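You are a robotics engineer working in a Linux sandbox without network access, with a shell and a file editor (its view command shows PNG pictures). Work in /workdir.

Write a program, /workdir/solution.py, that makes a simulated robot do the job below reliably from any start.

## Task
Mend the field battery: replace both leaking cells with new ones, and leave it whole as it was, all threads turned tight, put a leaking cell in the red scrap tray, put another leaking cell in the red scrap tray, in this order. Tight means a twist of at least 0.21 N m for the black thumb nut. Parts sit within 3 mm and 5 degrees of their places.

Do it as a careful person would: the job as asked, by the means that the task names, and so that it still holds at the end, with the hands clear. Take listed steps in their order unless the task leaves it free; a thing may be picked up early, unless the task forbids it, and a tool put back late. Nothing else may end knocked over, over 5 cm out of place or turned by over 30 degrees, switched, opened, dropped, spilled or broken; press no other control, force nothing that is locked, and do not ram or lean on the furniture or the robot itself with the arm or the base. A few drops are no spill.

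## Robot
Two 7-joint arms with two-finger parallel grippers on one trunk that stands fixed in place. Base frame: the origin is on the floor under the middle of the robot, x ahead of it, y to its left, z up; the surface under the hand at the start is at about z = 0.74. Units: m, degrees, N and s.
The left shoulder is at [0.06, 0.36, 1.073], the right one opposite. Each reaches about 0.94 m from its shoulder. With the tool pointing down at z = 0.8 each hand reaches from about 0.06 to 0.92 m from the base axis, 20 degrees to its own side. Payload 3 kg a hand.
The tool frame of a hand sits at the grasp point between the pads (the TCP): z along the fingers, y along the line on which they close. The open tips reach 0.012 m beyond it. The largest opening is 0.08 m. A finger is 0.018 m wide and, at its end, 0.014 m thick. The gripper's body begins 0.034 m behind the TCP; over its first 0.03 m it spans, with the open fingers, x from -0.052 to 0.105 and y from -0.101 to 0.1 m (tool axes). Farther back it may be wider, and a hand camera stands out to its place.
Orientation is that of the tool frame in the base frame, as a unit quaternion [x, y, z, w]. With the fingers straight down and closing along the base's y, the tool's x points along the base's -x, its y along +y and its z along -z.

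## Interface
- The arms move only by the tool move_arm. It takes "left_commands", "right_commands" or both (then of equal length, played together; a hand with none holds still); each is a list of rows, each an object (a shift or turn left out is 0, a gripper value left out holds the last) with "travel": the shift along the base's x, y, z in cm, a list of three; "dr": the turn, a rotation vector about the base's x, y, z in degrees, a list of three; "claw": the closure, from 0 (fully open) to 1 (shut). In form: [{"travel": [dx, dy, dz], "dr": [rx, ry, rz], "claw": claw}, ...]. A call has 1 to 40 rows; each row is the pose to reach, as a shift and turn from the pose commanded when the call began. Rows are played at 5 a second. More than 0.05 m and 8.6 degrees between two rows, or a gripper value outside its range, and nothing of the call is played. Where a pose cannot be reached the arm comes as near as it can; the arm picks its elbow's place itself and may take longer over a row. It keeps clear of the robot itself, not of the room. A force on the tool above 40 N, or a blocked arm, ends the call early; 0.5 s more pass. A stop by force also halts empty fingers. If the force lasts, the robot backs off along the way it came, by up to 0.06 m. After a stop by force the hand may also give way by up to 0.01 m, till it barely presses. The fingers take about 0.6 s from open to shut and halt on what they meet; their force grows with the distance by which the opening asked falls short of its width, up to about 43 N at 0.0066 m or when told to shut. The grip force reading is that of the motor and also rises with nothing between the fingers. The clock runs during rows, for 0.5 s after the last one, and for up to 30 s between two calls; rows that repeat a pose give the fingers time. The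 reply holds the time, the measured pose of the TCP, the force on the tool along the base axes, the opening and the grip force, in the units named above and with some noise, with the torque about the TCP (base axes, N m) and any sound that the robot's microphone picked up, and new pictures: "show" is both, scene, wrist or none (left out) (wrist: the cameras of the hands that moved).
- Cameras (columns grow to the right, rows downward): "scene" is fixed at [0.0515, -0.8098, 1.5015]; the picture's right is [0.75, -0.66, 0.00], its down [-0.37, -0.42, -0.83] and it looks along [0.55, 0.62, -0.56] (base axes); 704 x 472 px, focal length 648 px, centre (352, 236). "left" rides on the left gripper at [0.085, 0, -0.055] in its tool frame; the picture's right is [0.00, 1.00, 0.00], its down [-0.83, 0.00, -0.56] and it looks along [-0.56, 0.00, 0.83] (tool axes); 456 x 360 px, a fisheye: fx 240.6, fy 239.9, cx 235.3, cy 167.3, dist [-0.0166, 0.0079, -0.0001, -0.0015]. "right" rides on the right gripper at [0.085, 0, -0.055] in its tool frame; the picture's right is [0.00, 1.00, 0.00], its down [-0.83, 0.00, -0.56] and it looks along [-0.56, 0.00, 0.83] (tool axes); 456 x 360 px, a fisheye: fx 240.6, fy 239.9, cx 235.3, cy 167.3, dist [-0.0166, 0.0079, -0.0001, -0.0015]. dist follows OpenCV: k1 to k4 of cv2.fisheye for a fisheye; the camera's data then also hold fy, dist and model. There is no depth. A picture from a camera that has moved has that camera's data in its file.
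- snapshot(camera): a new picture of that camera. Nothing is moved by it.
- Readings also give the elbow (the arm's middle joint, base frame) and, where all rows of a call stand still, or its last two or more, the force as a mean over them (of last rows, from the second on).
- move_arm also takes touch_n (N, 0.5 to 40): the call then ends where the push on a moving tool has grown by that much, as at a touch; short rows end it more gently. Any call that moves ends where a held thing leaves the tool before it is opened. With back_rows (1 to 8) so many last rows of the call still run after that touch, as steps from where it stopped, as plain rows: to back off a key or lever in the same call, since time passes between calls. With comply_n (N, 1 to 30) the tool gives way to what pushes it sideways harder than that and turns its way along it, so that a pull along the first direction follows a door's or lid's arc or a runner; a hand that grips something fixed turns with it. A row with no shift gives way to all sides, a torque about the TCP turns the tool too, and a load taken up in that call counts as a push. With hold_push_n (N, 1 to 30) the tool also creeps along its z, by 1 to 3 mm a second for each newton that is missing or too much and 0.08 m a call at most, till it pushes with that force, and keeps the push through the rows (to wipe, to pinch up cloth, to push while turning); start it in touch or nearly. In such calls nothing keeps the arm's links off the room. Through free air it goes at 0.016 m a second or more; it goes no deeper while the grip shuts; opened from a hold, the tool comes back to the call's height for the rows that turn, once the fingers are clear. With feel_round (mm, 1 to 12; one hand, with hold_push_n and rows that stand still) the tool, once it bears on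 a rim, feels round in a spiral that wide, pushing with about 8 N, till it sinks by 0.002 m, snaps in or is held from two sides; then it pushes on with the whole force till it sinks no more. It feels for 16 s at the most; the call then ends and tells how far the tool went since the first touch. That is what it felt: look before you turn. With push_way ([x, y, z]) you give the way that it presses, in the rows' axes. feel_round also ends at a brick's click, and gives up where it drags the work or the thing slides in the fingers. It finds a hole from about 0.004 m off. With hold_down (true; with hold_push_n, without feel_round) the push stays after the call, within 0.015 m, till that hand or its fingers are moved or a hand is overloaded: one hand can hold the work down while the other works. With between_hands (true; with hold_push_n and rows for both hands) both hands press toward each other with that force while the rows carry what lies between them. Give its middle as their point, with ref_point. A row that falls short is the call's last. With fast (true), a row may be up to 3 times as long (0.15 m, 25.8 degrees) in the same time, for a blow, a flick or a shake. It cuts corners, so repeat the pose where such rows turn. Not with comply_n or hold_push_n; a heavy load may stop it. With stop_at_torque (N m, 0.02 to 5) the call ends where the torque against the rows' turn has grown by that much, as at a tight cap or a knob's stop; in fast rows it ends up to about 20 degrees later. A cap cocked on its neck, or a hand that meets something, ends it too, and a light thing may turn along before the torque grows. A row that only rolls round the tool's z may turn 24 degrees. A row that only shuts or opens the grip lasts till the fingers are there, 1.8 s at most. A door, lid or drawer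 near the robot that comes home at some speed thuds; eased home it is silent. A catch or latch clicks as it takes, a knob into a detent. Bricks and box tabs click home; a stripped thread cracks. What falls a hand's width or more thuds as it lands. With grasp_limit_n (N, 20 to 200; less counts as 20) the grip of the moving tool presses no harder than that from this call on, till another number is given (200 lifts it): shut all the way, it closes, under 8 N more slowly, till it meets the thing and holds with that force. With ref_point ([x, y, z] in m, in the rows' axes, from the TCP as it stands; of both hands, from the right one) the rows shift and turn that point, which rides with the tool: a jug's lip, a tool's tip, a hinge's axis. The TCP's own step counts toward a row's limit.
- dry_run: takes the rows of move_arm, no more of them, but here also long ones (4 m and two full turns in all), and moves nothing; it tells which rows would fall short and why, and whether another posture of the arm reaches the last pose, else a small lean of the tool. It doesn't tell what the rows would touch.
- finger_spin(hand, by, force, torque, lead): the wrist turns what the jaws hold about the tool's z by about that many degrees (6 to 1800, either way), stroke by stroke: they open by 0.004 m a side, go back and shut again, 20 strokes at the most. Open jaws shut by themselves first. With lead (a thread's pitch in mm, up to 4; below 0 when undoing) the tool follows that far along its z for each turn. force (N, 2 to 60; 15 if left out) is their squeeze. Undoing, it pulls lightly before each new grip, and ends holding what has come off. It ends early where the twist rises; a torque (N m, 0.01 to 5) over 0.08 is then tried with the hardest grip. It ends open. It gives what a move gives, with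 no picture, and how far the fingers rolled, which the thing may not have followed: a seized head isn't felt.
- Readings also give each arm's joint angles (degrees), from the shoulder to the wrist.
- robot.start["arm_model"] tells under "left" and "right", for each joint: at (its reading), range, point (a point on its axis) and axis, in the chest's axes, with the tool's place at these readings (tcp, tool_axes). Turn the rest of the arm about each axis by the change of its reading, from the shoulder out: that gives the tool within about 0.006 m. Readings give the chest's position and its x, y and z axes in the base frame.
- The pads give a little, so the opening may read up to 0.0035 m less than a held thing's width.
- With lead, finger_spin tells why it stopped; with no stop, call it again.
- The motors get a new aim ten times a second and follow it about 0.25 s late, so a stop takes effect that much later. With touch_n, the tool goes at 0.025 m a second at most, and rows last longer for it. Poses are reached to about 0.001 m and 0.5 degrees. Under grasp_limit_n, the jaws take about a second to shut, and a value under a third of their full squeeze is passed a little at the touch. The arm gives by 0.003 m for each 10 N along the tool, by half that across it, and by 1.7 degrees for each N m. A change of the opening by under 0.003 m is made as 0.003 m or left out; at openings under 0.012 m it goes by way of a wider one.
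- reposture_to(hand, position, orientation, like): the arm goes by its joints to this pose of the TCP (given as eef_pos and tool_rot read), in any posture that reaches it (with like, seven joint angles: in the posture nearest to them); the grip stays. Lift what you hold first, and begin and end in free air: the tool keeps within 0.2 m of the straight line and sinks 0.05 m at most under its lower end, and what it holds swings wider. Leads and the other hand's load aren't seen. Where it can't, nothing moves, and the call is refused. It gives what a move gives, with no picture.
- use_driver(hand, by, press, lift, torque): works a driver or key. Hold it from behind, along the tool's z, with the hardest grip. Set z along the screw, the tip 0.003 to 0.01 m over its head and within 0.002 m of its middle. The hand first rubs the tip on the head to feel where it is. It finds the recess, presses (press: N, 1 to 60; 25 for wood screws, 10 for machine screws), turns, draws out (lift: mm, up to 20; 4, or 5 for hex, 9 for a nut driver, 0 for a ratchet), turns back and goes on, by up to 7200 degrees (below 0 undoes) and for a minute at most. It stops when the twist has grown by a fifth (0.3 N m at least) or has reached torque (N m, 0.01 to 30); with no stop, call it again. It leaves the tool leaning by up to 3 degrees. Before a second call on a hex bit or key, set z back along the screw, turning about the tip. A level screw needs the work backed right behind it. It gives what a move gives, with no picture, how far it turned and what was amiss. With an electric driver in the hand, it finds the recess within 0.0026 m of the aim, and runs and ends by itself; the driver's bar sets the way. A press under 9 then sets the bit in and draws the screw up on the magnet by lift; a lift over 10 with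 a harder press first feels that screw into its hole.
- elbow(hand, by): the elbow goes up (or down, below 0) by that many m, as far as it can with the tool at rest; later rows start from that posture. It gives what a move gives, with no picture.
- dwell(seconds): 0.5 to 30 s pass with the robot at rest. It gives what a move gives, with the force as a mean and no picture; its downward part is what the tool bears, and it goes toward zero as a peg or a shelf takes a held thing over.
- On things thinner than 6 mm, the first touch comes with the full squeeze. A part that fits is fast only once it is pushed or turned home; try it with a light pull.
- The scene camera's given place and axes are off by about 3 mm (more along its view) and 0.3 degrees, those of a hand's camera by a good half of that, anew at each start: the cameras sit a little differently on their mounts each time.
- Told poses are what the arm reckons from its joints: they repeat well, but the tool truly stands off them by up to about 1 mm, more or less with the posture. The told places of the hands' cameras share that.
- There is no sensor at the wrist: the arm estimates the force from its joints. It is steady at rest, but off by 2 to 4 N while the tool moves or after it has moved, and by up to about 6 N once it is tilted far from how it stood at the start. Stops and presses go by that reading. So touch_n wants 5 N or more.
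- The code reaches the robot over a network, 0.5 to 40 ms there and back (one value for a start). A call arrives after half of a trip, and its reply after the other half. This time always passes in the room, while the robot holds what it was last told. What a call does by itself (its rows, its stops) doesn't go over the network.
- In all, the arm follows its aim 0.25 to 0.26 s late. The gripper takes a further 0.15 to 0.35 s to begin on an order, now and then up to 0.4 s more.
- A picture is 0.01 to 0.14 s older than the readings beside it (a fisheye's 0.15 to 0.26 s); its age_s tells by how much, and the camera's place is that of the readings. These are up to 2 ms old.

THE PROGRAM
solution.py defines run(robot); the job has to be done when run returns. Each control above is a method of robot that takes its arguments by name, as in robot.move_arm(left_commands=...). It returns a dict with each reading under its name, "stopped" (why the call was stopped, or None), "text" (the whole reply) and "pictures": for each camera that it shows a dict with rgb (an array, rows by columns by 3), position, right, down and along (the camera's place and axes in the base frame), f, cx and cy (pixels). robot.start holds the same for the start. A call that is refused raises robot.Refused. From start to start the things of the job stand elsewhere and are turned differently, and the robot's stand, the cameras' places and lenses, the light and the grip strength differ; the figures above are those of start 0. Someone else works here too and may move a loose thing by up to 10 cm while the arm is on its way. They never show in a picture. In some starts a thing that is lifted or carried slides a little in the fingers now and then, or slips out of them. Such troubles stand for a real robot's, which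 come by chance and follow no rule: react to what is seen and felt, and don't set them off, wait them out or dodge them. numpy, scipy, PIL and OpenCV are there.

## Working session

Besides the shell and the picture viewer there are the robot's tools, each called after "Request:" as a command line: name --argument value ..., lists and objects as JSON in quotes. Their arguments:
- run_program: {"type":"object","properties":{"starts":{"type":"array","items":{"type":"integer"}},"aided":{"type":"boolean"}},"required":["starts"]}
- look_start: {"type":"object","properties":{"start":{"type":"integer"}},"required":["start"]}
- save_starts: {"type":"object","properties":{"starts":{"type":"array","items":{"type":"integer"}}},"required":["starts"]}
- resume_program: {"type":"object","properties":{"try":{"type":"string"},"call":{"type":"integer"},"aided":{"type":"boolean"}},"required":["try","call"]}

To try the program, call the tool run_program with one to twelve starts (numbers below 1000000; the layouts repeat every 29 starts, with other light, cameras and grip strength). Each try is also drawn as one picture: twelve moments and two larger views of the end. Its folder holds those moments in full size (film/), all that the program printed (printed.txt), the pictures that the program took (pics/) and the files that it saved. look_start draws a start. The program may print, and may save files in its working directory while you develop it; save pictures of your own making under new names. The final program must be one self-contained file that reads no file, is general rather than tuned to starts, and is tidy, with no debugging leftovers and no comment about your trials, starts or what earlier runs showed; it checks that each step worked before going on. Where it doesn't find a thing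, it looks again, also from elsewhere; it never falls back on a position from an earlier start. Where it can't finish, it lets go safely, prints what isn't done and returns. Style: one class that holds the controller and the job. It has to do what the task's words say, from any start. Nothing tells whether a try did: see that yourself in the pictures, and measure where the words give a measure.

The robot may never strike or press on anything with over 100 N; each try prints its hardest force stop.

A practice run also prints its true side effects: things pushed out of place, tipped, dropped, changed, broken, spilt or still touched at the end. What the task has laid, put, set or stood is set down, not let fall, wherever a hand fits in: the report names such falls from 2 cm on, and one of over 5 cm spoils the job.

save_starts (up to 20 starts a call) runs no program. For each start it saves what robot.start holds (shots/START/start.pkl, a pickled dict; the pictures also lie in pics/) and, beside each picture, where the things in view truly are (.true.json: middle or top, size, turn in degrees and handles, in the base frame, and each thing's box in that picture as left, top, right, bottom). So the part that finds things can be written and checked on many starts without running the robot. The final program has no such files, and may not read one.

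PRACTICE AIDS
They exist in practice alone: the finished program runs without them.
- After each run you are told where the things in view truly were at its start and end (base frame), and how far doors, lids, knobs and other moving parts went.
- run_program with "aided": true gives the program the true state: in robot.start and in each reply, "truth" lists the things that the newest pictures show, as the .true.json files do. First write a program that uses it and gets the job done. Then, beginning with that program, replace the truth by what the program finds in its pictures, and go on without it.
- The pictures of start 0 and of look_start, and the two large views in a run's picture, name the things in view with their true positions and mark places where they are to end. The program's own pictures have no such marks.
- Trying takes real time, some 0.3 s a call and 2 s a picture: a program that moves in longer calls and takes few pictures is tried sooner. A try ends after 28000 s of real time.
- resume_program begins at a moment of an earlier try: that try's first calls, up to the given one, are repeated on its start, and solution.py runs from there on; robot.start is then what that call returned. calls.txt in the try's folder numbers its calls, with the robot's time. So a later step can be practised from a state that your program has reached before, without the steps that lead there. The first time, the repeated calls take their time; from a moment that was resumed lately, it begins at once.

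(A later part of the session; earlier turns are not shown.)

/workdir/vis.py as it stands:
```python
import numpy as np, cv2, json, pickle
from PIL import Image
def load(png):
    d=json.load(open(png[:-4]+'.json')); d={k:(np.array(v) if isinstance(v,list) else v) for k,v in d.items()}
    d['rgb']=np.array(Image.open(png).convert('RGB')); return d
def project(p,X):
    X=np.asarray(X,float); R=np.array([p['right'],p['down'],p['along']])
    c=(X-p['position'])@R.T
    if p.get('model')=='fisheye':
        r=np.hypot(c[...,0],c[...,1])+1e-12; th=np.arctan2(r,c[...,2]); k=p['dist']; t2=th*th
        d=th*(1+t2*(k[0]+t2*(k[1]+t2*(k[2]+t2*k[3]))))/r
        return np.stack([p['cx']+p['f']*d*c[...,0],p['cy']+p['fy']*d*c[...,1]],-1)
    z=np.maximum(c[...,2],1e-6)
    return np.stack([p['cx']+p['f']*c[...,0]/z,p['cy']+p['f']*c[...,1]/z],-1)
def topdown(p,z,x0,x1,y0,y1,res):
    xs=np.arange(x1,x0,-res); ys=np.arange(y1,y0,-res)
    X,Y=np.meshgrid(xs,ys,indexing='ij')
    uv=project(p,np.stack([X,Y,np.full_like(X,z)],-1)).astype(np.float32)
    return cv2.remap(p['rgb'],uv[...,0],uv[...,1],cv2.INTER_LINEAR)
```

```bash
cd /workdir && cat src/b_vision.py
```

```text
class BatteryMender:
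    """Controller and job. It keeps a model of the things on the bench and checks it against each picture."""

    def __init__(self, robot):
        self.robot, self.state = robot, robot.start
        self.mount = {hand: np.zeros(6) for hand in SIDES}    # error of each camera's told place
        self.bench_hue = {}
        self.bare = np.zeros(GRID.shape[:2], bool)
        self.things = []        # all that has been found
        self.battery = []       # the holder, then the parts now seated on it
        self.tray = None
        self.hand = None        # the hand at work; the other one waits at its side
        self.held = None
        self.grip = None        # how the held thing sits in the fingers
        self.failed_grasps = []     # the tool's angles in the tries since it last held something
        self.knocked_off = []   # links that have to be put back
        self.idling = {}        # per stud: the hand that ran its nut down, and the torque it read then
        self.shunned = []       # spots where setting a thing down went wrong

    # ------------------------------------------------------------------ geometry

    @staticmethod
    def yawed(degrees):
        return Rotation.from_euler("z", degrees, degrees=True).as_matrix()

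    @staticmethod
    def thing(kind, pos, rot=LEVEL, solids=None):
        """seat is a part's place along the battery, way_up the sign of its z there (0: either will do).
        A thing is astray from a fall till it is gripped, and perched if it has landed on or against something.
        """
        return SimpleNamespace(identity=object(), kind=kind, solids=solids or SOLIDS[kind],
                               pos=np.array(pos, float), rot=np.array(rot),
                               seat=None, way_up=int(kind in ("nut", "link")), astray=False, perched=False)

    @staticmethod
    def round_from_above(thing):
        return thing.solids[0][2] == thing.solids[0][4] and abs(thing.rot[2, 2]) > .98

    @staticmethod
    def outline(solid, step):
        """Points round a solid's cross-section, and their outward normals."""
        x, y, a, b, r = solid[:5]
        points, normals = [], []
        count = max(3, round(r * np.pi / 2 / step))
        for k, (sx, sy) in enumerate(((1, 1), (-1, 1), (-1, -1), (1, -1))):
            corner = np.array([x + sx * (a - r), y + sy * (b - r)])
            angle = (k + (np.arange(count) + .5) / count) * np.pi / 2
            out = np.c_[np.cos(angle), np.sin(angle)]
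            points += list(corner + r * out)
            normals += list(out)
            side = np.array([-np.sin(k * np.pi / 2), np.cos(k * np.pi / 2)])
            length = 2 * ((b if k % 2 else a) - r)
            for along in np.arange(step / 2, length, step):
                points.append(corner + r * side + along * np.array([-side[1], side[0]]))
                normals.append(side)
        return np.array(points), np.array(normals)

    def edges(self, thing, eye, step):
        """Points on the lines that a thing shows to an eye, and the lines' directions."""
        seen_from = (eye - thing.pos) @ thing.rot
        points, ways = [], []

        def ring(solid, z):
            xy, out = self.outline(solid, step)
            points.extend(np.c_[xy, np.full(len(xy), z)])
            ways.extend(np.c_[-out[:, 1], out[:, 0], np.zeros(len(xy))])

        for solid in thing.solids:
            ring(solid, solid[5])
            ring(solid, solid[6])
            xy, out = self.outline(solid, min(step, solid[4] / 8) if solid[2] == solid[4] else step)
            facing = ((seen_from[:2] - xy) * out).sum(1) > 0
            for i in np.flatnonzero(facing != np.roll(facing, 1)):
                for z in np.arange(solid[5] + step / 2, solid[6], step):
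                    points.append(np.r_[(xy[i] + xy[i - 1]) / 2, z])
                    ways.append(UP)
        for x, z, r, side in MARKS.get(thing.kind, ()):
            if (seen_from[2] - z) * side > 0:
                ring((x, 0, r, r, r), z)
        return np.array(points) @ thing.rot.T + thing.pos, np.array(ways) @ thing.rot.T

    def surface(self, thing, step):
        """Points all over a thing, their outward normals and the colour classes due there."""
        points, normals = [], []
        for solid in thing.solids:
            x, y, a, b, r, bottom, top = solid
            xy, out = self.outline(solid, step)
            levels = int(np.ceil((top - bottom) / step))
            for z in bottom + (np.arange(levels) + .5) / levels * (top - bottom):
                points.append(np.c_[xy, np.full(len(xy), z)])
                normals.append(np.c_[out, np.zeros(len(xy))])
            face = np.mgrid[-a + step / 4:a:step, -b + step / 4:b:step].reshape(2, -1).T
            face -= face.mean(0)
            face = face[np.linalg.norm(np.maximum(np.abs(face) - (a - r, b - r), 0), axis=1) <= r] + (x, y)
            for z, side in ((bottom, -1), (top, 1)):
                points.append(np.c_[face, np.full(len(face), z)])
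                normals.append(np.tile(side * UP, (len(face), 1)))
        points, normals = np.concatenate(points), np.concatenate(normals)
        paint = np.full(len(points), PAINT[thing.kind])
        if thing.kind == "new cell":
            paint[points[:, 2] > BAND] = WARM
            paint[normals[:, 2] != 0] = GREY | DARK | WARM
        elif thing.kind in ("leaking cell", "nut", "bar"):
            paint[normals[:, 2] != 0] |= GREY | DARK | WARM
        return points @ thing.rot.T + thing.pos, normals @ thing.rot.T, paint

    @staticmethod
    def hidden(points, eye, things, inset):
        """Which points have a solid of these things between them and the eye."""
        angle = np.arange(16) * np.pi / 8
        planes = np.r_[np.c_[np.cos(angle), np.sin(angle), np.zeros(16)], [UP, -UP]]
        covered, rays = np.zeros(len(points), bool), points - eye
        lengths = np.linalg.norm(rays, axis=1)
        for thing in things:
            size = max(np.linalg.norm([abs(x) + a, abs(y) + b, max(-bottom, top)])
                       for x, y, a, b, _, bottom, top in thing.solids) + 2 * abs(inset)
            offset = thing.pos - eye
            nearest = np.clip(rays @ offset / lengths, 0, None)
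            near = np.flatnonzero(offset @ offset - nearest ** 2 < size ** 2)
            start = (points[near] - thing.pos) @ thing.rot @ planes.T
            rate = -offset @ thing.rot @ planes.T - start
            rate[np.abs(rate) < 1e-9] = 1e-9
            for x, y, a, b, r, bottom, top in thing.solids:
                reach = planes[:16, :2] @ (x, y) + np.abs(planes[:16, :2]) @ (a - r, b - r) + r * .98
                crossing = (np.r_[reach, top, -bottom] - inset - start) / rate
                enters = np.where(rate < 0, crossing, 0).max(1)
                leaves = np.where(rate > 0, crossing, 1).min(1)
                covered[near] |= enters < leaves
        return covered

    def gripper(self, tcp, tool, opening):
        """The fingers and the body as its own camera sees them."""
        half = opening / 2
        solids = [(-.01, 0, .05, .11, 0, -.06, -.036)]
        for side in (-1, 1):
            solids += [(0, side * (half + .0085), .0105, .0095, 0, -.014, .013),
                       (0, side * (half + .018), .0115, .013, 0, -.022, -.002),
                       (0, side * (half + .028), .0125, .016, 0, -.04, -.014)]
        return self.thing("gripper", tcp, tool, solids)

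    # ------------------------------------------------------------------ pictures

    def make_view(self, picture, hand, tcp, tool, opening):
        light = np.log(cv2.GaussianBlur(picture["rgb"].astype(np.float32), (0, 0), .7) + 12)
        view = SimpleNamespace(hand=hand, told=picture, tool=tool, light=light,
                               gripper=self.gripper(tcp, tool, opening))
        self.aim(view)
        view.colours = self.classify(view)
        return view

    def classify(self, view):
        """Each pixel's colour classes, judged against the bench's colour in the same picture."""
        if view.hand in self.bench_hue:
            seen = view.light[:2 * len(view.light) // 3:5, ::5].reshape(-1, 3)
            hue = self.bench_hue[view.hand]
        else:
            spots = GRID[(np.abs(GRID[..., :2] - (.55, 0)) < (.2, .55)).all(-1)]
            seen = self.sample(view.light, self.project(view, spots[self.in_sight(view, spots, [])]))
            hue = np.median(seen[:, (0, 2)] - seen[:, 1:2], 0)
        hues = seen[:, (0, 2)] - seen[:, 1:2]
        for _ in range(3):
            apart = np.linalg.norm(hues - hue, axis=1)
            alike = apart <= max(.07, np.percentile(apart, 2))
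            hue = hues[alike].mean(0)
        self.bench_hue.setdefault(view.hand, hue)
        bench = np.median(seen[alike, 1]) + np.array([hue[0], 0, hue[1]])
        light = cv2.GaussianBlur(view.light, (0, 0), .8) - bench
        red, blue = light[..., 0] - light[..., 1], light[..., 2] - light[..., 1]
        bare = np.hypot(red, blue) < .085
        grey = ~bare & (np.hypot(red - .16, blue + .16) < .14)
        yellow = (red > .15) & (blue < -.5) & (-blue > 2.2 * red - .1)
        crimson = (red > .6) & (-blue < .45 * red + .05)
        warm = (red > .25) & (blue < -.2) & ~yellow & ~crimson
        dark = (light.mean(-1) < -.3) & grey | (light.mean(-1) < -.9) & (np.hypot(red, blue) < .3)
        return (BARE * bare + BLUE * ((blue > .11) & (red < .12)) + GREY * grey + DARK * dark
                + WARM * warm + YELLOW * yellow + RED * crimson).astype(np.uint8)

    def colours_at(self, view, points):
        rows, columns = view.colours.shape
        pixels = np.rint(self.project(view, points)).astype(int)
        return view.colours[pixels[..., 1].clip(0, rows - 1), pixels[..., 0].clip(0, columns - 1)]

    def aim(self, view):
        """Sets a view's camera pose: the told one, corrected by the measured mount error."""
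        shift, turn = self.mount[view.hand][:3], self.mount[view.hand][3:]
        axes = np.array([view.told[name] for name in ("right", "down", "along")])
        view.eye = view.told["position"] + view.tool @ shift
        view.axes = Rotation.from_rotvec(view.tool @ turn).apply(axes)

    @staticmethod
    def project(view, points):
        lens = view.told
        x, y, z = np.moveaxis((points - view.eye) @ view.axes.T, -1, 0)
        radius = np.hypot(x, y) + 1e-12
        angle = np.arctan2(radius, z)
        bent = np.polyval(np.r_[lens["dist"][::-1], 1], np.minimum(angle, 1.3) ** 2) * angle / radius
        return np.stack([lens["cx"] - .5 + lens["f"] * bent * x, lens["cy"] - .5 + lens["fy"] * bent * y], -1)

    def in_sight(self, view, points, things, inset=0.0004):
        pixels = self.project(view, points)
        rows, columns = view.light.shape[:2]
        inside = (pixels > 4).all(1) & (pixels < (columns - 5, rows - 5)).all(1)
        inside &= np.hypot(*(pixels - (view.told["cx"], view.told["cy"])).T) < 1.03 * view.told["f"]
        inside[inside] = ~self.hidden(points[inside], view.eye, [view.gripper] + things, inset)
        return inside

    @staticmethod
    def sample(image, pixels):
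        flat = pixels.reshape(-1, pixels.shape[-2], 2).astype(np.float32)
        values = cv2.remap(image, flat[..., 0], flat[..., 1], cv2.INTER_LINEAR,
                           borderMode=cv2.BORDER_REPLICATE)
        return values.reshape(pixels.shape[:-1] + image.shape[2:])

    # ------------------------------------------------------------------ fitting shapes to edges

    def traces(self, view, group, others):
        """The group's visible edge points in a view, with their pixels and normals in the picture."""
        step = max(.0015, np.linalg.norm(group[0].pos - view.eye) / 60)
        points, ways = map(np.concatenate, zip(*(self.edges(t, view.eye, step) for t in group)))
        keep = self.in_sight(view, points, group + others)
        points, ways = points[keep], ways[keep]
        pixels = self.project(view, points)
        way = self.project(view, points + 1e-4 * ways) - pixels
        normals = way[:, ::-1] * (1, -1) / (np.linalg.norm(way, axis=1, keepdims=True) + 1e-12)
        return points, pixels, normals

    def contrast(self, view, pixels, normals, offsets):
        """How sharply the colour changes across each edge point, at offsets along its normal."""
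        along = normals[:, ::-1] * (1, -1)
        spots = pixels[:, None] + offsets[None, :, None] * normals[:, None]
        change = sum(self.sample(view.light, spots + (k * along + normals * .8)[:, None])
                     - self.sample(view.light, spots + (k * along - normals * .8)[:, None])
                     for k in (-1.5, 0, 1.5)) / 3
        grey = change.mean(-1, keepdims=True)
        return np.sqrt(grey[..., 0] ** 2 + 2 * ((change - grey) ** 2).sum(-1))

    def nearest_edges(self, view, pixels, normals, reach):
        """For each edge point, the offset to the picture's edge that suits it best, and its weight."""
        offsets = np.arange(-reach - 1, reach + 1.01, .5)
        sharp = self.contrast(view, pixels, normals, offsets)
        peak = (sharp[:, 1:-1] >= sharp[:, :-2]) & (sharp[:, 1:-1] > sharp[:, 2:])
        merit = peak * np.sqrt(sharp[:, 1:-1]) * np.exp(-.5 * (offsets[1:-1] / (.7 * reach)) ** 2)
        best, index = merit.argmax(1) + 1, np.arange(len(pixels))
        before, at, after = (sharp[index, best + k] for k in (-1, 0, 1))
        offset = offsets[best] + .25 * np.clip((before - after) / (before - 2 * at + after - 1e-9), -1, 1)
        return offset, np.clip((at - .03) / .12, 0, 1) * (merit.max(1) > 0)

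    def refine(self, views, group, others, slack, axes=LEVEL, mount=False,
               reaches=(7, 5, 4, 3, 2.5, 2, 2)):
        """Moves a rigid group of things onto the edges in the views.

        slack is how far it may be off: along the given axes (m) and about them (degrees).
        With mount, the camera's own place on the hand is fitted too.
        Returns the share of its visible edges that the pictures bear out.
        """
        spread = np.r_[slack[:3], np.radians(slack[3:]),
                       np.array([.002, .002, .002, .004, .004, .004]) * mount]
        total = np.zeros(12)
        for reach in reaches:
            rows, gaps, weights = [], [], []
            for view in views:
                points, pixels, normals = self.traces(view, group, others)
                if len(points) < 8:
                    continue
                gap, weight = self.nearest_edges(view, pixels, normals, reach)
                slope = np.stack([((self.project(view, points + 1e-5 * e) - pixels) * normals).sum(1) / 1e-5
                                  for e in np.eye(3)], 1)
                rows.append(np.c_[slope @ axes, np.cross(points - group[0].pos, slope) @ axes,
                                  -slope @ view.tool, -np.cross(points - view.eye, slope) @ view.tool])
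                gaps.append(gap)
                weights.append(weight)
            if not rows:
                return 0.0
            rows, gaps, weights = np.concatenate(rows) * spread, np.concatenate(gaps), np.concatenate(weights)
            move = np.zeros(12)
            for scale in (reach, reach / 2, reach / 3):
                trust = weights / (1 + ((gaps - rows @ move) / scale) ** 2) ** 2 / 4
                move = np.linalg.solve(rows.T * trust @ rows + np.eye(12), rows.T * trust @ gaps - total)
            total += move
            move *= spread
            turn = Rotation.from_rotvec(axes @ move[3:6]).as_matrix()
            self.put(group, group[0].pos + axes @ move[:3], turn @ group[0].rot)
            if mount:
                self.mount[views[0].hand] += move[6:]
                for view in views:
                    self.aim(view)
        return float(np.mean((np.abs(gaps) < 1.3) * np.minimum(1, 2 * weights)))

    @staticmethod
    def put(group, pos, rot):
        """Gives the first thing of a group this pose; the others go along with it."""
        pivot, turn = group[0].pos, rot @ np.linalg.inv(group[0].rot)
        for thing in group:
            thing.pos, thing.rot = pos + turn @ (thing.pos - pivot), turn @ thing.rot

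    # ------------------------------------------------------------------ finding things by colour

    def likeness(self, views, group, others, shifts=np.zeros((1, 3))):
        """For each shift of a group, the share of its visible surface that has the right colour."""
        size = max(solid[2] for solid in group[0].solids)
        points, normals, paint = map(np.concatenate, zip(*(
            self.surface(thing, np.clip(size / 5, .005, .012)) for thing in group)))
        hits, total = np.zeros(len(shifts)), 0.0
        for view in views:
            rays = view.eye - points
            area = (rays * normals).sum(1) / np.linalg.norm(rays, axis=1)
            index = np.flatnonzero(area > .2)
            index = index[::1 + len(index) // 250]
            index = index[self.in_sight(view, points[index], group + others)]
            colours = self.colours_at(view, points[index] + shifts[:, None])
            hits += (colours & paint[index] > 0) @ area[index]
            total += area[index].sum()
        return hits / max(total, 8)

    def blobs(self, views, colour, height, others, within):
        """Middles of the patches of a colour at a height over the bench, the largest first."""
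        points = GRID[within] + height * UP
        painted, bare = np.zeros((2,) + within.shape, bool)
        for view in views:
            beyond = self.behind(view, points)
            colours = self.colours_at(view, points)
            painted[within] |= self.in_sight(view, beyond, others, inset=-.003) & (colours & colour > 0)
            bare[within] |= self.in_sight(view, points, []) & (colours & BARE > 0)
        patches = painted & ~bare
        labels, count = ndimage.label(ndimage.binary_dilation(patches, iterations=1 + 2 * (colour == YELLOW)))
        found = [GRID[(labels == k + 1) & patches] for k in range(count)]
        return [patch.mean(0) for patch in sorted(found, key=len, reverse=True) if len(patch) > 2]

    def resting_guesses(self, views, group, others, within):
        """Likely poses of a group that rests on the bench, the best first."""
        lead = group[0]
        colour, height = (YELLOW, .07) if lead.kind == "holder" else (PAINT[lead.kind], RESTS[lead.kind][0][1])
        span = .06 if lead.kind in ("holder", "bar") else .025
        shifts = np.mgrid[-6:7, -6:7, 0:1].reshape(3, -1).T * span / 6
        guesses = []
        for middle in self.blobs(views, colour, height, others, within)[:6]:
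            near = self.nearest_views(views, middle)
            for rest, rise, headings in RESTS[lead.kind]:
                tried = []
                for heading in headings:
                    self.put(group, middle + rise * UP, self.yawed(heading) @ rest)
                    shares = self.likeness(near, group, others, shifts)
                    best = shifts[shares > shares.max() - .02].mean(0)
                    tried.append((shares.max(), lead.pos + best, lead.rot))
                guesses.append(max(tried, key=lambda guess: guess[0]))
        return [guess[1:] for guess in sorted(guesses, key=lambda guess: -guess[0])[:7]]

    def evidence(self, view, points, others):
        """For points in space, what a view holds for and against each colour class being there.

        Gives whether it says anything, the classes it shows, and those of them that no other thing explains.
        """
        colours, told = self.colours_at(view, points), self.in_sight(view, points, [])
        new, index = colours.copy(), np.flatnonzero(told & (colours != BARE))
        beyond = self.behind(view, points[index])
        known = ndimage.binary_erosion(self.bare, iterations=2)[self.cell(beyond)]
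        for other in others:
            covers = self.hidden(beyond, view.eye, [other], -.001)
            new[index[covers]] &= ~np.uint8(PAINT[other.kind])
            told[index[covers]] &= ~self.hidden(points[index[covers]], view.eye, [other], .001)
            known |= covers
        told[index] &= known
        return told, colours, new

    def perched_guesses(self, views, thing, others, middle):
        """Likely poses of a thing that may lie anyhow near a place, found by a random search on its colours."""
        size, step = thing.solids[0][2], .005
        corner = np.array([*(middle[:2] - size - .1), BENCH])
        shape = (np.array([2 * size + .2, 2 * size + .2, .14]) // step).astype(int)
        voxels = corner + step * np.indices(shape).reshape(3, -1).T
        evidence = [self.evidence(view, voxels, others) for view in views]
        points, normals, paint = self.surface(self.thing(thing.kind, (0, 0, 0)), np.sqrt(size) / 20)

        def worth(index, due):
            return [told[index] * (1.6 * (colours[index] & due > 0) + .4 * (new[index] & due > 0) - 1)
                    for told, colours, new in evidence]

        def merits(pos, rot):
            cells = np.rint((pos[:, None] + points @ rot.transpose(0, 2, 1) - corner) / step).astype(int)
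            outside = ((cells < 0) | (cells >= shape)).any(-1)
            gain, total = 0, 0
            for view, values in zip(views, worth(np.ravel_multi_index(cells.T, shape, mode="clip").T, paint)):
                rays = (view.eye - pos) / np.linalg.norm(view.eye - pos, axis=1, keepdims=True)
                area = np.maximum(np.einsum("pi,pij->pj", rays, rot) @ normals.T, 0)
                gain, total = gain + (area * np.where(outside, -1, values)).sum(1), total + area.sum(1)
            return gain / total

        def jolts(count, spread):
            return chance.normal(size=(count, 3)) * spread * chance.random((count, 1))

        chance, leverage = np.random.default_rng(0), np.array([1, *[min(1, .03 / size)] * 2])
        votes = sum(sum(worth(slice(None), due)) for due in (PAINT[thing.kind], np.bitwise_or.reduce(paint)))
        odds = np.maximum(ndimage.gaussian_filter(votes.reshape(shape), 1.2), .01).ravel() ** 4
        pos = voxels[chance.choice(len(voxels), 5000, p=odds / odds.sum())]
        rot = thing.rot @ Rotation.from_rotvec(jolts(5000, 3 * leverage)).as_matrix()
        promise, climbers = merits(pos, rot), []
        for _ in range(16):
            start = promise.argmax()
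            best = merits(pos[[start]], rot[[start]])[0], pos[start], rot[start]
            promise[np.linalg.norm(pos - pos[start], axis=1) < .02] -= .04      # to spread the climbs out
            promise[start] = -np.inf
            for spread in np.geomspace(.8, .06, 12):
                at = best[1] + jolts(70, spread * np.array([size / 2 + .008, .015, .015])) @ best[2].T
                turned = best[2] @ Rotation.from_rotvec(jolts(70, spread * leverage)).as_matrix()
                best = max(best, *zip(merits(at, turned), at, turned), key=lambda guess: guess[0])
            climbers.append(best)
        return [guess[1:] for guess in sorted(climbers, key=lambda guess: -guess[0])[:10] if guess[0] > .1]

    @staticmethod
    def behind(view, points):
        """Where the lines of sight through these points meet the bench."""
        return view.eye + (points - view.eye) * (BENCH - view.eye[2]) / (points[:, 2:] - view.eye[2])

    @staticmethod
    def nearest_views(views, pos):
        return sorted(views, key=lambda view: np.linalg.norm(view.eye - pos))[:5]

    def search(self, views, group, within, to_beat=LEAST_PROOF, near=None):
        """Looks for a group on the bench and, if need be, perched near a place.

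        Moves it to where it is and tells whether it was found.
        """
        lead = group[0]
        others = [thing for thing in self.things if thing not in group]
        checked = [(to_beat, lead.pos, lead.rot, lead.perched)]

        def check(guesses, perched):
            lead.perched = perched
            for pos, rot in guesses:
                self.put(group, pos, rot)
                proof = self.proof(self.nearest_views(views, pos), group, self.slack(lead, .006, 8))
                if self.has_room(lead, others) if perched else within[self.cell(lead.pos)]:
                    checked.append((proof - PERCHED_DOUBT * perched, lead.pos, lead.rot, perched))
            return max(checked, key=lambda guess: guess[0])

        best = check(self.resting_guesses(views, group, others, within), False)
        if near is not None and best[0] < GOOD_PROOF:
            best = check(self.perched_guesses(self.nearest_views(views, near), lead, others, near), True)
        proof, pos, rot, lead.perched = best
        self.put(group, pos, rot)
        return proof > to_beat

    def has_room(self, part, others):
        """Whether a part, as it has been fitted, is neither in the bench nor in the place of one of its like."""
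        return self.surface(part, .01)[0][:, 2].min() > BENCH - .003 and not any(
            self.alike(part, other) and np.linalg.norm(other.pos - part.pos) < .02 for other in others)

    @staticmethod
    def alike(part, other):
        return PARTS[part.kind] is PARTS.get(other.kind)

    @staticmethod
    def cell(points):
        """The index of points in the bench's map."""
        return tuple(np.rint((points[..., :2] - GRID[0, 0, :2]) / GRID_STEP).astype(int)
                     .clip(0, np.array(GRID.shape[:2]) - 1).T)

    def proof(self, views, group, slack, axes=LEVEL):
        """Fits a group to the views and tells how well both its edges and its colours agree."""
        others = [thing for thing in self.things if thing not in group]
        lead = group[0]
        if self.may_be_socketed(lead):
            socket = [(0, 0, .03, .03, .03, 0, .031)]
            others.append(self.thing("socket", (*lead.pos[:2], BENCH), solids=socket))
        return self.refine(views, group, others, slack, axes) * self.likeness(views, group, others)[0]

    def may_be_socketed(self, thing):
        """A standing spare may be in the wooden block, which raises it and hides its foot."""
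        return (thing.kind == "new cell" and abs(thing.rot[2, 2]) > .9 and not thing.perched
                and thing is not self.held and thing not in self.battery)

    def slack(self, thing, shift, turn):
        """How far a thing that rests on something may be off."""
        if thing.perched:
            return np.repeat([shift, turn], 3)
        return np.array([shift, shift, .004 * self.may_be_socketed(thing), 0, 0,
                         turn * (not self.round_from_above(thing))])

    def map_bench(self, views):
        """Marks where the views show bare bench."""
        points = GRID.reshape(-1, 3)
        for view in views:
            bare = self.in_sight(view, points, []) & (self.colours_at(view, points) & BARE > 0)
            self.bare |= ndimage.binary_opening(bare.reshape(self.bare.shape), iterations=2)
```

```bash
cd /workdir && ls && cat lg.sh sm.py && cat src/z_dev.py
```

```text
__pycache__
att.py
base.py
build.sh
cases.pkl
crop.py
dev.py
dr.py
e.py
ed.py
exp1.py
lg.sh
mkres.py
mont.py
nat.py
nz.py
nz2.py
ov.py
pics
pol.py
runs
shots
sm.py
solution.py
solution_042.py
src
src_018
src_022
src_025
src_040
src_042
start0
t1.py
t10.py
t11.py
t12.py
t13.py
t14.py
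t15.py
t16.py
t17.py
t18.py
t2.py
t3.py
t4.py
t5.py
t6.py
t7.py
t8.py
t9.py
tq.py
v
vis.py
x_drop.py
x_exp.py
x_exp_link.py
x_nut.py
x_probe.py
x_res.py
x_tq.py
#!/bin/bash
# lg.sh run from to [m]  (m: with moves)
if [ "$4" = m ]; then awk -v a=$2 -v b=$3 '$1>=a && $1<=b' runs/$1/log.txt | sed 's/move //; s/  */ /g; s/, /,/g' | cut -c1-170
else awk -v a=$2 -v b=$3 '$1>=a && $1<=b' runs/$1/log.txt | grep -v "^[0-9]*   \(move\|dry\)" | sed 's/  */ /g; s/, /,/g' | cut -c1-150; fi
# python3 sm.py 020 : one line per run with troubles and seat attempts
import sys,glob,re
for d in sorted(glob.glob(f'runs/{sys.argv[1]}_start*'),key=lambda d:int(d.split('start')[1])):
    try: L=open(d+'/log.txt').read().split('\n')
    except FileNotFoundError: continue
    out=[]; cur=None; att=[]
    for l in L:
        w=l.split()
        if len(w)>1 and not l.split(' ',1)[1].startswith('  '):
            cur=None
            if w[1]=='seat': cur=[w[2][0]+w[-2][1].upper(),0]; att.append(cur)
            if w[1]=='!!' and w[2]!='recover:' and (not out or not out[-1].startswith(w[0]+' !!')): out.append(' '.join(w)[:90])
            if w[1]=='search' and out: out.append('     '+' '.join(w)[:120])
            if w[1].startswith('Trace'): out.append('CRASH')
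        elif cur and "'touch_n': 6" in l: cur[1]+=1
        if 'passed its limit' in l: out.append(w[0]+' FORCE STOP')
    print(d[5:],' '.join(f'{a}{b}' for a,b in att))
    for o in out[:int(sys.argv[2]) if len(sys.argv)>2 else 8]: print('    ',o)


# ---- development logging (not part of the final program) ----
import pickle, copy, traceback, time


class Dev(BatteryMender):
    NAMES = {"new cell": "blue dry cell", "leaking cell": "leaking cell", "nut": "black thumb nut", "link": "yellow cell link",
             "bar": "clamp bar", "tray": "red scrap tray", "holder": "clamp bar"}

    def __init__(self, robot):
        super().__init__(robot)
        self.log = open("log.txt", "w"); self.n = 0; self.truth = None; self.shots = []; self.quiet = 0
        dev = self

        class Spy:
            Refused = robot.Refused
            start = robot.start

            def __getattr__(s, name):
                def call(**kw):
                    r = getattr(robot, name)(**kw)
                    dev.n += 1
                    if name == "snapshot":
                        dev.truth = r.get("truth")
                    elif name == "dry_run":
                        if "short" in r["text"]: dev.say("  dry " + r["text"][:150])
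                    else:
                        extra = [x for x in r["text"].split("\n") if not x.startswith(("t:", "left_", "right_", "chest", "left joints", "right joints", "stops so far"))]
                        h = dev.hand
                        opt = {k: v for k, v in kw.items() if not k.endswith("commands") and k != "hand"}
                        rows = kw.get(h + "_commands", [{}])
                        ang = np.round(Rotation.from_matrix(Rotation.from_quat(r[h + "_tool_rot"]).as_matrix() @ TOOL_DOWN).as_euler("ZYX", degrees=True), 1).tolist()
                        dev.say(f"  {name[:4]} {h[0]} t{r['t']} {len(rows)}r {np.round(rows[-1].get('travel', []), 2).tolist()} {rows[-1].get('claw', '')} {opt or ''} -> {r[h + '_eef_pos']} {ang} F{r[h + '_wrist_force']} T{r[h + '_ft_torque'][2]} w{r[h + '_grip_width']} j7 {r[h + '_joint angles'][6]} {extra or ''}")
                    return r
                return call
        self.robot = Spy()

    def say(self, text):
        self.log.write(f"{self.n} {text}\n"); self.log.flush()

    def err(self, t):
        T = [x for x in self.truth or [] if x["name"] == self.NAMES[t.kind] and "centre" in x]
        if not T or t.kind == "holder": return ""
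        c = t.pos + t.rot[:, 2] * (.0115 if t.kind == "link" else 0)
        x = min(T, key=lambda x: np.linalg.norm(x["centre"] - c))
        return f"err {np.round((c - x['centre']) * 1000, 1).tolist()} tilt {x['tilt']}"

    def look(self):
        v = super().look()
        self.shots.append(dict(n=self.n, hand=self.hand, pose=self.pose(), width=self.width(), things=copy.deepcopy(self.things), truth=self.truth,
                               battery=[self.things.index(t) for t in self.battery if t in self.things], held=self.things.index(self.held) if self.held in self.things else None,
                               mount=copy.deepcopy(self.mount), hue=dict(self.bench_hue), position=v.told["position"], t=self.state["t"]))
        self.say(f"  look #{len(self.shots) - 1}")
        return v

    def proof(self, views, group, slack, axes=LEVEL):
        was = group[0].pos
        p = super().proof(views, group, slack, axes)
        if not self.quiet:
            t = group[0]
            self.say(f"  fit {t.kind} {p:.2f} at {np.round(t.pos, 4).tolist()} h{self.heading(t.rot[:, 0]):.1f} up {t.rot[2, 2]:.1f} moved {np.round((t.pos - was) * 1000, 1).tolist()} {self.err(t)}")
        return p

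    def search(self, views, group, *a, **k):
        self.quiet += 1; t0 = time.process_time()
        ok = super().search(views, group, *a, **k)
        t = group[0]; was = t.pos, t.rot
        p = self.proof(self.nearest_views(views, t.pos), group, np.zeros(6)); self.put(group, *was)
        self.quiet -= 1
        self.say(f"search {t.kind} {ok} {p:.2f} {'PERCHED ' * t.perched}{np.round(t.pos, 4).tolist()} up {t.rot[2, 2]:.2f} {self.err(t)} {time.process_time() - t0:.1f}s")
        return ok

    def fit_in_seat(self, thing, views):
        r = super().fit_in_seat(thing, views)
        self.say(f"seated {thing.kind} {r} {self.err(thing)}")
        return r

    def check_grip(self, view):
        self.quiet += 1
        p = super().check_grip(view)
        self.quiet -= 1
        self.say(f"  grip {self.held.kind} {p:.2f} {np.round(self.grip.pos * 1000, 1).tolist()} pitch {self.grip.pitch:.1f} tilt {self.grip.tilt:.1f} {self.err(self.held)}")
        return p

    def choose_grasp(self, thing):
        t0 = time.process_time(); g = super().choose_grasp(thing)
        self.say(f"  grasp {np.round((g.tcp - thing.pos) * 1000).tolist()} {np.round(g.angles).tolist()} w{g.width} o{g.opening:.3f} gap {g.gap:.3f} easy {g.easy} merit {g.merit:.3f} {time.process_time() - t0:.1f}s")
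        return g

    def run(self):
        try:
            super().run()
        except Exception:
            self.say(traceback.format_exc()); raise
        finally:
            pickle.dump([{**s, "things": [vars(t) for t in s["things"]]} for s in self.shots], open("shots.pkl", "wb"))
            np.save("bare.npy", self.bare)
            print("t", self.state["t"], "cpu", round(time.process_time()))


def _traced(name):
    def method(self, *a, **k):
        self.say(f"{name} {' '.join(getattr(x, 'kind', '') for x in a)} {self.held.kind if self.held else ''} [{self.hand}] t{self.state['t']}")
        try:
            return getattr(BatteryMender, name)(self, *a, **k)
        except RuntimeError as e:
            self.say(f"!! {name}: {e}"); raise
        except Exception:
            self.say(traceback.format_exc()); raise
    return method


for _name in ("take", "park", "seat", "scrap", "tighten", "unscrew", "recover", "calibrate", "run_down", "read_cells", "drag", "shove", "mend", "take_stock"):
    if hasattr(BatteryMender, _name): setattr(Dev, _name, _traced(_name))


def run(robot):
    Dev(robot).run()
```

```bash
cd /workdir && grep -h "grasp_limit_n" runs/043_*/log.txt | sed 's/.* j7 [-0-9.]* *//' | sed 's/[0-9.]\+/N/g' | sort | uniq -c | sort -rn | head; echo; grep -n "passed its limit" runs/043_*/log.txt | cut -c1-330; echo; n=$(grep "passed its limit" runs/043_start44/log.txt | head -1 | cut -d' ' -f1); ./lg.sh 043_start44 $((n-8)) $((n+16)) m
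```

```text
    625 
      1 ['stopped in row N (right hand): the force on the tool passed its limit at N N (the readings are from after the stop); the commanded pose is now the measured one']

runs/043_start44/log.txt:389:303   move r t502.9 1r [] 1.0 {'grasp_limit_n': 200} -> [0.5214, -0.3207, 0.7537] [87.9, 0.2, 0.1] F[-0.6, 0.1, -0.3] T0.07 w0.0418 j7 -59.2 ['stopped in row 1 (right hand): the force on the tool passed its limit at 40 N (the readings are from after the stop); the commanded pose is now the measured o

295 grasp [0.0,0.0,7.0] [88.0,0.0,0.0] w0.0418 o0.066 gap 0.042 easy True merit 0.080 0.1s
296 r t493.7 10r [-16.42,-29.31,-0.01] -> [0.5203,-0.3188,0.8727] [88.4,-0.2,-0.1] F[-0.1,1.8,-0.1] T0.14 w0.0493 j7 -77.5 
297 r t494.8 1r [] 0.1775000000000001 -> [0.5204,-0.3187,0.8728] [88.4,-0.2,-0.1] F[-0.4,1.6,0.0] T0.14 w0.0654 j7 -77.5 
298 look #55
298 fit link 0.86 at [0.5212,-0.3205,0.7465] h88.3 up 1.0 moved [0.0,-1.7,0.0] err [0.2,-0.5,0.0] tilt 0
299 r t495.8 2r [0.08,-0.18,0.0] -> [0.5217,-0.3206,0.8728] [88.4,-0.2,-0.1] F[-1.0,1.3,-0.2] T0.14 w0.0654 j7 -77.7 
300 r t500.1 19r [-0.05,0.01,-9.13] {'touch_n': 8} -> [0.5206,-0.3201,0.7811] [88.4,0.2,0.1] F[-2.2,3.5,0.5] T0.04 w0.0654 j7 -62.5 
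301 look #56
301 fit link 0.73 at [0.5209,-0.3204,0.7465] h88.0 up 1.0 moved [-0.3,0.1,0.0] err [-0.1,-0.4,0.0] tilt 0
302 r t501.9 6r [0.03,-0.03,-2.76] {'touch_n': 8} -> [0.5214,-0.3207,0.7536] [87.9,0.2,0.1] F[-1.6,0.5,0.7] T0.01 w0.0654 j7 -59.1 
303 r t502.9 1r [] 1.0 {'grasp_limit_n': 200} -> [0.5214,-0.3207,0.7537] [87.9,0.2,0.1] F[-0.6,0.1,-0.3] T0.07 w0.0418 j7 -59.2 ['stopped in row 1 (right hand): the force
304 look #57
304 fit link 0.63 at [0.5216,-0.32,0.7464] h87.9 up 1.0 moved [0.2,0.3,-0.1] err [0.6,1.0,-0.1] tilt 0
305 r t504.4 4r [0.0,0.0,1.7] {'touch_n': 25} -> [0.5214,-0.3202,0.7708] [87.9,0.2,0.1] F[-1.3,-0.7,-2.3] T0.08 w0.0422 j7 -60.9 
306 r t505.7 4r [0.0,0.0,10.29] -> [0.5215,-0.3204,0.8738] [87.9,0.2,0.1] F[-2.0,0.8,-0.9] T0.12 w0.0418 j7 -76.0 
306 seat link [right] t505.7
307 r t508.0 9r [16.33,27.25,-0.02] -> [0.6845,-0.0475,0.8731] [88.7,0.5,0.2] F[-0.6,-0.4,-0.3] T0.0 w0.0418 j7 -48.2 
308 look #58
308 grip link 0.05 [-0.8,-0.2,17.6] pitch 0.2 tilt 0.0 err [-0.3,-89.8,48.0] tilt 0
308 fit holder 0.72 at [0.6858,-0.0478,0.74] h88.6 up 1.0 moved [0.9,-0.2,0.0] 
309 r t509.6 2r [0.0,0.0,1.1] -> [0.6842,-0.0485,0.8843] [88.7,0.5,0.2] F[-2.5,1.2,0.0] T0.0 w0.0418 j7 -48.5 
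310 r t510.6 2r [0.15,0.04,-0.02] -> [0.6859,-0.0478,0.8843] [88.7,0.0,0.0] F[-3.0,0.4,0.7] T0.04 w0.0418 j7 -48.7 
311 r t512.9 9r [-0.02,-0.03,-4.02] {'touch_n': 8} -> [0.6856,-0.0482,0.8439] [88.7,0.0,0.0] F[-2.7,-0.5,1.7] T0.23 w0.0418 j7 -47.9 
312 look #59
312 grip link 0.05 [-0.8,-0.1,17.9] pitch 0.2 tilt 0.0 err [0.7,-90.5,18.5] tilt 0
312 fit holder 0.84 at [0.6853,-0.048,0.74] h88.8 up 1.0 moved [-0.5,-0.2,0.0] 
313 r t514.2 1r [-0.03,-0.01,-0.05] {'touch_n': 8} -> [0.6857,-0.0482,0.844] [88.7,0.5,0.2] F[-2.5,-0.3,1.0] T0.22 w0.0418 j7 -47.8 
314 r t517.1 12r [0.0,0.0,-2.3] {'touch_n': 6} -> [0.686,-0.048,0.8207] [88.7,0.5,0.2] F[-1.4,0.8,1.7] T0.12 w0.0418 j7 -47.4 
315 r t518.5 1r [] 0.2775000000000001 -> [0.686,-0.048,0.8207] [88.7,0.5,0.2] F[-1.4,0.7,1.7] T0.11 w0.0577 j7 -47.4 
316 r t519.4 2r [0.0,0.0,3.0] -> [0.6852,-0.0481,0.851] [88.7,0.5,0.2] F[-1.2,-0.1,-1.6] T0.11 w0.0577 j7 -47.9 
317 look #60
317 fit holder 0.32 at [0.6856,-0.0478,0.74] h88.7 up 1.0 moved [0.2,0.2,0.0] 
317 search holder False 0.32 [0.6856,-0.0478,0.74] up 1.00 1.6s
317 fit link 0.02 at [0.6867,-0.0493,0.8075] h88.6 up 1.0 moved [1.0,-1.9,0.0] err [1.7,91.7,0.0] tilt 0
317 !! seat: the link is not in its place
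317 recover link [right] t519.4
318 r t522.0 1r [] 0.2775000000000001 -> [0.6851,-0.048,0.8507] [88.7,0.5,0.2] F[-1.2,-0.2,-1.5] T0.11 w0.0577 j7 -47.9 
319 r t522.9 2r [0.0,0.0,2.19] -> [0.6856,-0.0483,0.873] [88.7,0.5,0.2] F[-3.3,1.3,-0.9] T0.07 w0.0577 j7 -48.5 
```

```bash
cd /workdir && ls runs/042_start43 && sed -n 1,12p runs/042_start43/calls.txt | cut -c1-200; grep -n -i "stop\|limit\b" runs/042_start43/calls.txt | grep -v grasp_limit | head; cat runs/042_start43/printed.txt
```

```text
calls.txt
film
film.png
pics
printed.txt
solution.py
1 2.6 s move_arm
2 4.9 s move_arm
3 5.7 s move_arm
4 8.0 s move_arm
5 8.0 s snapshot
6 9.6 s move_arm
7 9.7 s snapshot
8 12.2 s move_arm
9 13.0 s move_arm
10 15.5 s move_arm
11 15.5 s snapshot
12 17.1 s move_arm
A nut is tight at 0.42 N m.
A nut is tight at 0.39 N m.
The battery is mended, both cells are in the tray.
```

```bash
cd /workdir && ./lg.sh 043_start44 317 420 | head -120
```

```text
317 look #60
317 fit holder 0.32 at [0.6856,-0.0478,0.74] h88.7 up 1.0 moved [0.2,0.2,0.0] 
317 search holder False 0.32 [0.6856,-0.0478,0.74] up 1.00 1.6s
317 fit link 0.02 at [0.6867,-0.0493,0.8075] h88.6 up 1.0 moved [1.0,-1.9,0.0] err [1.7,91.7,0.0] tilt 0
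317 !! seat: the link is not in its place
317 recover link [right] t519.4
323 look #61
326 look #62
329 look #63
332 look #64
335 look #65
337 look #66
341 look #67
343 look #68
343 fit holder 0.67 at [0.6857,-0.0488,0.74] h88.9 up 1.0 moved [0.1,-1.0,0.0] 
343 fit leaking cell 0.72 at [0.5767,0.2884,0.7705] h45.9 up -1.0 moved [0.1,0.4,0.0] err [0.7,0.4,0.5] tilt 180
343 fit leaking cell 0.79 at [0.48,0.2401,0.7705] h-45.2 up 1.0 moved [0.0,0.6,0.0] err [-1.0,-0.9,0.5] tilt 0
343 fit bar 0.68 at [0.5143,-0.0466,0.746] h88.1 up 1.0 moved [1.7,0.3,0.0] err [1.3,2.4,0.0] tilt 0
343 fit nut 0.70 at [0.5903,-0.2377,0.7475] h-141.3 up 1.0 moved [-3.9,2.1,0.0] err [-1.7,2.3,-0.5] tilt 0
343 fit nut 0.71 at [0.5952,0.1293,0.7475] h-10.3 up 1.0 moved [2.7,1.6,0.0] err [3.2,1.3,-0.5] tilt 0
343 fit tray 0.55 at [0.7292,0.2862,0.76] h89.7 up 1.0 moved [4.7,1.7,0.0] err [1.2,4.2,0.0] tilt 0
343 fit link 0.01 at [0.6855,-0.0487,0.8074] h87.3 up 1.0 moved [-0.3,-0.3,-0.1] err [0.5,-91.7,-0.1] tilt 0
343 seated link False err [1.7,91.7,0.0] tilt 0
343 search link True 0.64 [0.6107,-0.3346,0.761] up -0.00 err [-2.6,0.9,-0.0] tilt 90 5.6s
343 fit link 0.67 at [0.684,-0.1411,0.8073] h88.5 up 1.0 moved [0.1,-0.3,-0.3] err [-1.0,-0.1,-0.2] tilt 0
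343 search link False 0.67 PERCHED [0.684,-0.1411,0.8073] up 1.00 err [-1.0,-0.1,-0.2] tilt 0 3.7s
343 seated link True err [-1.1,0.2,0.0] tilt 0
343 fit link 0.80 at [0.6873,0.0436,0.8073] h88.9 up 1.0 moved [-0.2,0.3,-0.2] err [2.3,0.5,-0.2] tilt 0
343 seated link True err [2.5,0.2,0.0] tilt 0
344 take link [right] t563.7
345 grasp [14.0,12.0,2.0] [41.0,25.0,0.0] w0.017 o0.041 gap 0.012 easy False merit 0.017 0.2s
348 look #69
348 fit link 0.68 at [0.6139,-0.3362,0.761] h131.2 up -0.0 moved [3.2,-1.6,0.0] err [0.5,-0.6,-0.0] tilt 90
348 search link False 0.72 [0.6139,-0.3362,0.761] up 0.00 err [0.5,-0.6,-0.0] tilt 90 0.4s
351 look #70
351 fit link 0.72 at [0.6141,-0.3354,0.761] h131.7 up 0.0 moved [0.2,0.7,0.0] err [0.7,0.2,-0.0] tilt 90
351 search link True 0.82 [0.6143,-0.3354,0.761] up -0.00 err [0.9,0.3,-0.0] tilt 90 0.5s
352 !! take: something is in the way to the link
352 recover link [right] t575.1
358 look #71
361 look #72
364 look #73
367 look #74
370 look #75
372 look #76
376 look #77
378 look #78
378 fit holder 0.61 at [0.6898,-0.05,0.74] h89.3 up 1.0 moved [4.1,-1.2,0.0] 
378 fit leaking cell 0.85 at [0.5765,0.2887,0.7705] h45.9 up -1.0 moved [-0.2,0.3,0.0] err [0.5,0.7,0.5] tilt 180
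378 fit leaking cell 0.57 at [0.4808,0.2414,0.7705] h-45.2 up 1.0 moved [0.8,1.3,0.0] err [-0.2,0.4,0.5] tilt 0
378 fit bar 0.59 at [0.5165,-0.047,0.746] h88.6 up 1.0 moved [2.2,-0.4,0.0] err [3.5,2.0,0.0] tilt 0
378 fit nut 0.81 at [0.5938,-0.2389,0.7475] h-141.3 up 1.0 moved [3.5,-1.2,0.0] err [1.8,1.1,-0.5] tilt 0
378 fit nut 0.72 at [0.5933,0.1291,0.7475] h-10.3 up 1.0 moved [-1.8,-0.3,0.0] err [1.3,1.1,-0.5] tilt 0
378 fit tray 0.48 at [0.7241,0.2862,0.76] h89.6 up 1.0 moved [-5.1,0.0,0.0] err [-3.9,4.2,0.0] tilt 0
378 seated link False err [-0.1,2.3,-0.0] tilt 90
378 search link True 0.68 [0.6142,-0.3368,0.761] up 0.00 err [-0.1,0.8,-0.0] tilt 90 5.6s
378 fit link 0.72 at [0.6891,-0.1412,0.8069] h88.7 up 1.0 moved [0.5,0.7,-0.7] err [4.1,-0.3,-0.6] tilt 0
378 seated link True err [3.6,-0.9,0.0] tilt 0
378 fit link 0.60 at [0.6883,0.0422,0.8059] h89.4 up 1.0 moved [-2.7,0.2,-1.6] err [3.2,-0.6,-1.6] tilt 0
378 search link True 0.64 PERCHED [0.6862,0.0439,0.8085] up 1.00 err [1.4,1.4,1.0] tilt 0 2.7s
378 seated link False err [6.0,-1.0,0.0] tilt 0
378 search link True 0.63 PERCHED [0.6855,0.0443,0.8086] up 1.00 err [1.3,1.5,1.0] tilt 0 3.0s
379 take link [right] t623.1
380 grasp [14.0,12.0,2.0] [41.0,10.0,0.0] w0.017 o0.041 gap 0.013 easy False merit 0.005 0.2s
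383 look #79
383 fit link 0.84 at [0.6146,-0.3369,0.761] h130.8 up 0.0 moved [0.4,-0.1,0.0] err [0.3,0.6,-0.0] tilt 90
383 search link False 0.84 [0.6146,-0.3369,0.761] up 0.00 err [0.3,0.6,-0.0] tilt 90 0.5s
386 look #80
386 fit link 0.76 at [0.6146,-0.3368,0.761] h130.6 up 0.0 moved [-0.1,0.0,0.0] err [0.3,0.6,-0.0] tilt 90
386 search link False 0.72 [0.6146,-0.3368,0.761] up -0.00 err [0.3,0.6,-0.0] tilt 90 0.5s
389 look #81
389 fit link 0.71 at [0.6152,-0.3366,0.7607] h130.9 up 0.0 moved [0.5,0.5,-0.3] err [0.9,0.9,-0.3] tilt 90
391 park link [right] t638.9
395 look #82
395 grip link 0.61 [17.6,-0.1,5.3] pitch -39.0 tilt 41.2 err [0.8,1.2,0.5] tilt 41
400 look #83
400 fit link 0.65 at [0.6126,-0.3791,0.7465] h133.4 up 1.0 moved [4.2,4.6,0.0] err [0.6,0.9,-0.0] tilt 0
400 search link False 0.65 [0.6126,-0.3791,0.7465] up 1.00 err [0.6,0.9,-0.0] tilt 0 0.6s
402 take link [left] t656.1
403 grasp [1.0,0.0,7.0] [-90.0,0.0,0.0] w0.0418 o0.066 gap 0.011 easy True merit 0.063 0.3s
406 look #84
406 fit link 0.87 at [0.6848,0.0423,0.8072] h89.7 up 1.0 moved [-0.6,-1.9,-1.4] err [-0.1,-0.6,-0.3] tilt 0
409 look #85
409 fit link 0.73 at [0.6853,0.0421,0.8086] h90.0 up 1.0 moved [0.5,-0.2,1.4] err [0.3,-0.9,1.1] tilt 0
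412 look #86
412 fit link 0.70 at [0.686,0.042,0.8079] h89.8 up 1.0 moved [0.1,-0.2,-0.7] err [0.1,-1.1,0.4] tilt 0
414 seat link [left] t670.3
416 look #87
416 grip link 0.69 [-0.7,0.1,8.5] pitch -0.8 tilt 0.0 err [0.0,-0.7,-1.0] tilt 0
416 fit holder 0.30 at [0.6884,-0.05,0.74] h88.6 up 1.0 moved [-1.4,-0.0,0.0] 
416 search holder False 0.32 [0.6898,-0.05,0.74] up 1.00 0.2s
416 !! seat: the holder is not where it was
416 recover link link [left] t671.2
416 park link [left] t671.2
419 look #88
419 grip link 0.66 [-0.9,0.1,8.0] pitch -0.8 tilt 0.0 err [0.5,-0.9,-0.6] tilt 0
```

```bash
cd /workdir && cat t18.py && cat dev.py | head -60
```

```text
from ov import *
import sys
m=module()
C=[]
for run in sorted(glob.glob('runs/043_start*')):
    L=open(run+'/log.txt').read().split('\n'); S=shots(run)
    T=[x for sh in S for x in sh['truth'] or [] if x['name']=='red scrap tray' and 'centre' in x][0]
    for i,l in enumerate(L):
        if 'fit tray' in l and 'look #' in L[i-2] and 'grip' in L[i-1]:
            k=int(L[i-2].split('#')[1]); s,v=restore(m,S,k); t=[t for t in s.things if t.kind=='tray'][0]
            C.append((s,v,t,t.pos,t.rot,np.array(T['centre'])))
print(len(C))
def score(solids,verbose=False):
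    P=[];E=[]
    for s,v,t,pos,rot,c in C:
        t.solids=solids; t.pos,t.rot=pos,rot
        P.append(s.proof([v],[t],s.slack(t,.004,3))); E.append(np.linalg.norm((t.pos-c)[:2])*1000)
    if verbose: print(solids,np.round([np.min(P),np.mean(P),np.mean(E),np.max(E)],2),flush=True)
    return np.mean(P)
score(m.SOLIDS['tray'],1)
x=np.array([.064,.054,.011,.0195,.003,-.017])
def make(x): return [(0,0,x[0],x[1],x[2],round(x[5],4),x[3])]
best=score(make(x),1)
for step in (.001,.0005):
  for rep in range(2):
    for i in (0,1,2,3,5):
        for sg in (1,-1):
            y=x.copy(); y[i]=round(y[i]+sg*step*(3 if i in(2,5) else 1),4); sc=score(make(y))
            if sc>best: best,x=sc,y; break
    score([tuple(map(float,make(x)[0]))],1)
import numpy as np, cv2, json, pickle, glob, re
from PIL import Image
from scipy.spatial.transform import Rotation as Rot
from vis import load
def module(parts=None):
    import types
    m=types.ModuleType('m'); src=''.join(open(f).read() for f in (parts or sorted(glob.glob('src/[a-y]*.py'))))
    exec(compile(src,'solution_dev','exec'),m.__dict__); return m
def bare(m):
    s=m.BatteryMender.__new__(m.BatteryMender); s.mount={h:np.zeros(6) for h in('left','right')}; s.things=[]; s.held=None; s.bench_hue={}; G=m.GRID; s.bare=(abs(G[...,0]-.55)<.2)&(abs(G[...,1])<.55); return s
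def probe(run):
    J=json.load(open(run+'/log.json')); F=sorted(glob.glob(run+'/pics/*.png'))[3:]
    return [(t,c,load(f),tr,l) for (t,c,tr,l),f in zip(J,F)]
def pk(run):
    return [(t,c,r['pictures'][c],r.get('truth'),l) for t,c,r,l in pickle.load(open(run+'/log.pkl','rb'))]
def view(s,e):
    t,c,p,tr,l=e
    return s.make_view(p,c,np.array(l[c+'_eef_pos']),Rot.from_quat(l[c+'_tool_rot']).as_matrix(),l[c+'_grip_width'])
def overlay(s,v,groups,others=(),z=2,box=None):
    im=cv2.resize(v.told['rgb'],None,fx=z,fy=z,interpolation=cv2.INTER_CUBIC)
    im=(255*(im/255.)**.75).astype(np.uint8)
    for g in groups:
        o=[t for h in groups if h is not g for t in h]+list(others)
        P,px,n=s.traces(v,g,o)
        if not len(P): continue
        gap,w=s.nearest_edges(v,px,n,2)
        for p,a,b in zip(px,gap,w):
            cv2.circle(im,tuple(np.round(((p+.5)*z-.5)*16).astype(int)),14,(0,255,0) if abs(a)<1.3 and b>.3 else (255,0,255),-1,cv2.LINE_AA,4)
    if box is not None: im=im[box[1]*z:box[3]*z,box[0]*z:box[2]*z]
    return im
def sheet(ims,out,cols):
    h=max(i.shape[0] for i in ims);w=max(i.shape[1] for i in ims)
    W=np.zeros((h*((len(ims)+cols-1)//cols),w*cols,3),np.uint8)
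    for k,i in enumerate(ims): W[h*(k//cols):h*(k//cols)+i.shape[0],w*(k%cols):w*(k%cols)+i.shape[1]]=i
    Image.fromarray(W).save(out)
def battery(s,m,c,yaw=90,parts='hclbn'):
    R=s.yawed(yaw); c=np.array([c[0],c[1],.74]); T=[s.thing('holder',c,R)]
    at=lambda u,z:c+R@[u,0,z]
    for i,u in enumerate(m.POCKETS): T.append(s.thing('new cell',at(u,.0383),R@(m.FLIPPED if i%2==0 else np.eye(3))))
    for u in(-.092,0,.092): T.append(s.thing('link',at(u,.0675),R))
    T.append(s.thing('bar',at(0,.08),R))
    for u in(-.16,.16): T.append(s.thing('nut',at(u,.0935),R))
    return T

def paint(v):
    im=np.zeros(v.colours.shape+(3,),np.uint8)
    for bit,c in((1,(150,200,255)),(2,(0,0,255)),(4,(170,170,170)),(8,(70,70,70)),(16,(200,100,0)),(32,(255,240,0)),(64,(255,0,0))): im[v.colours&bit>0]=c
    return im
```

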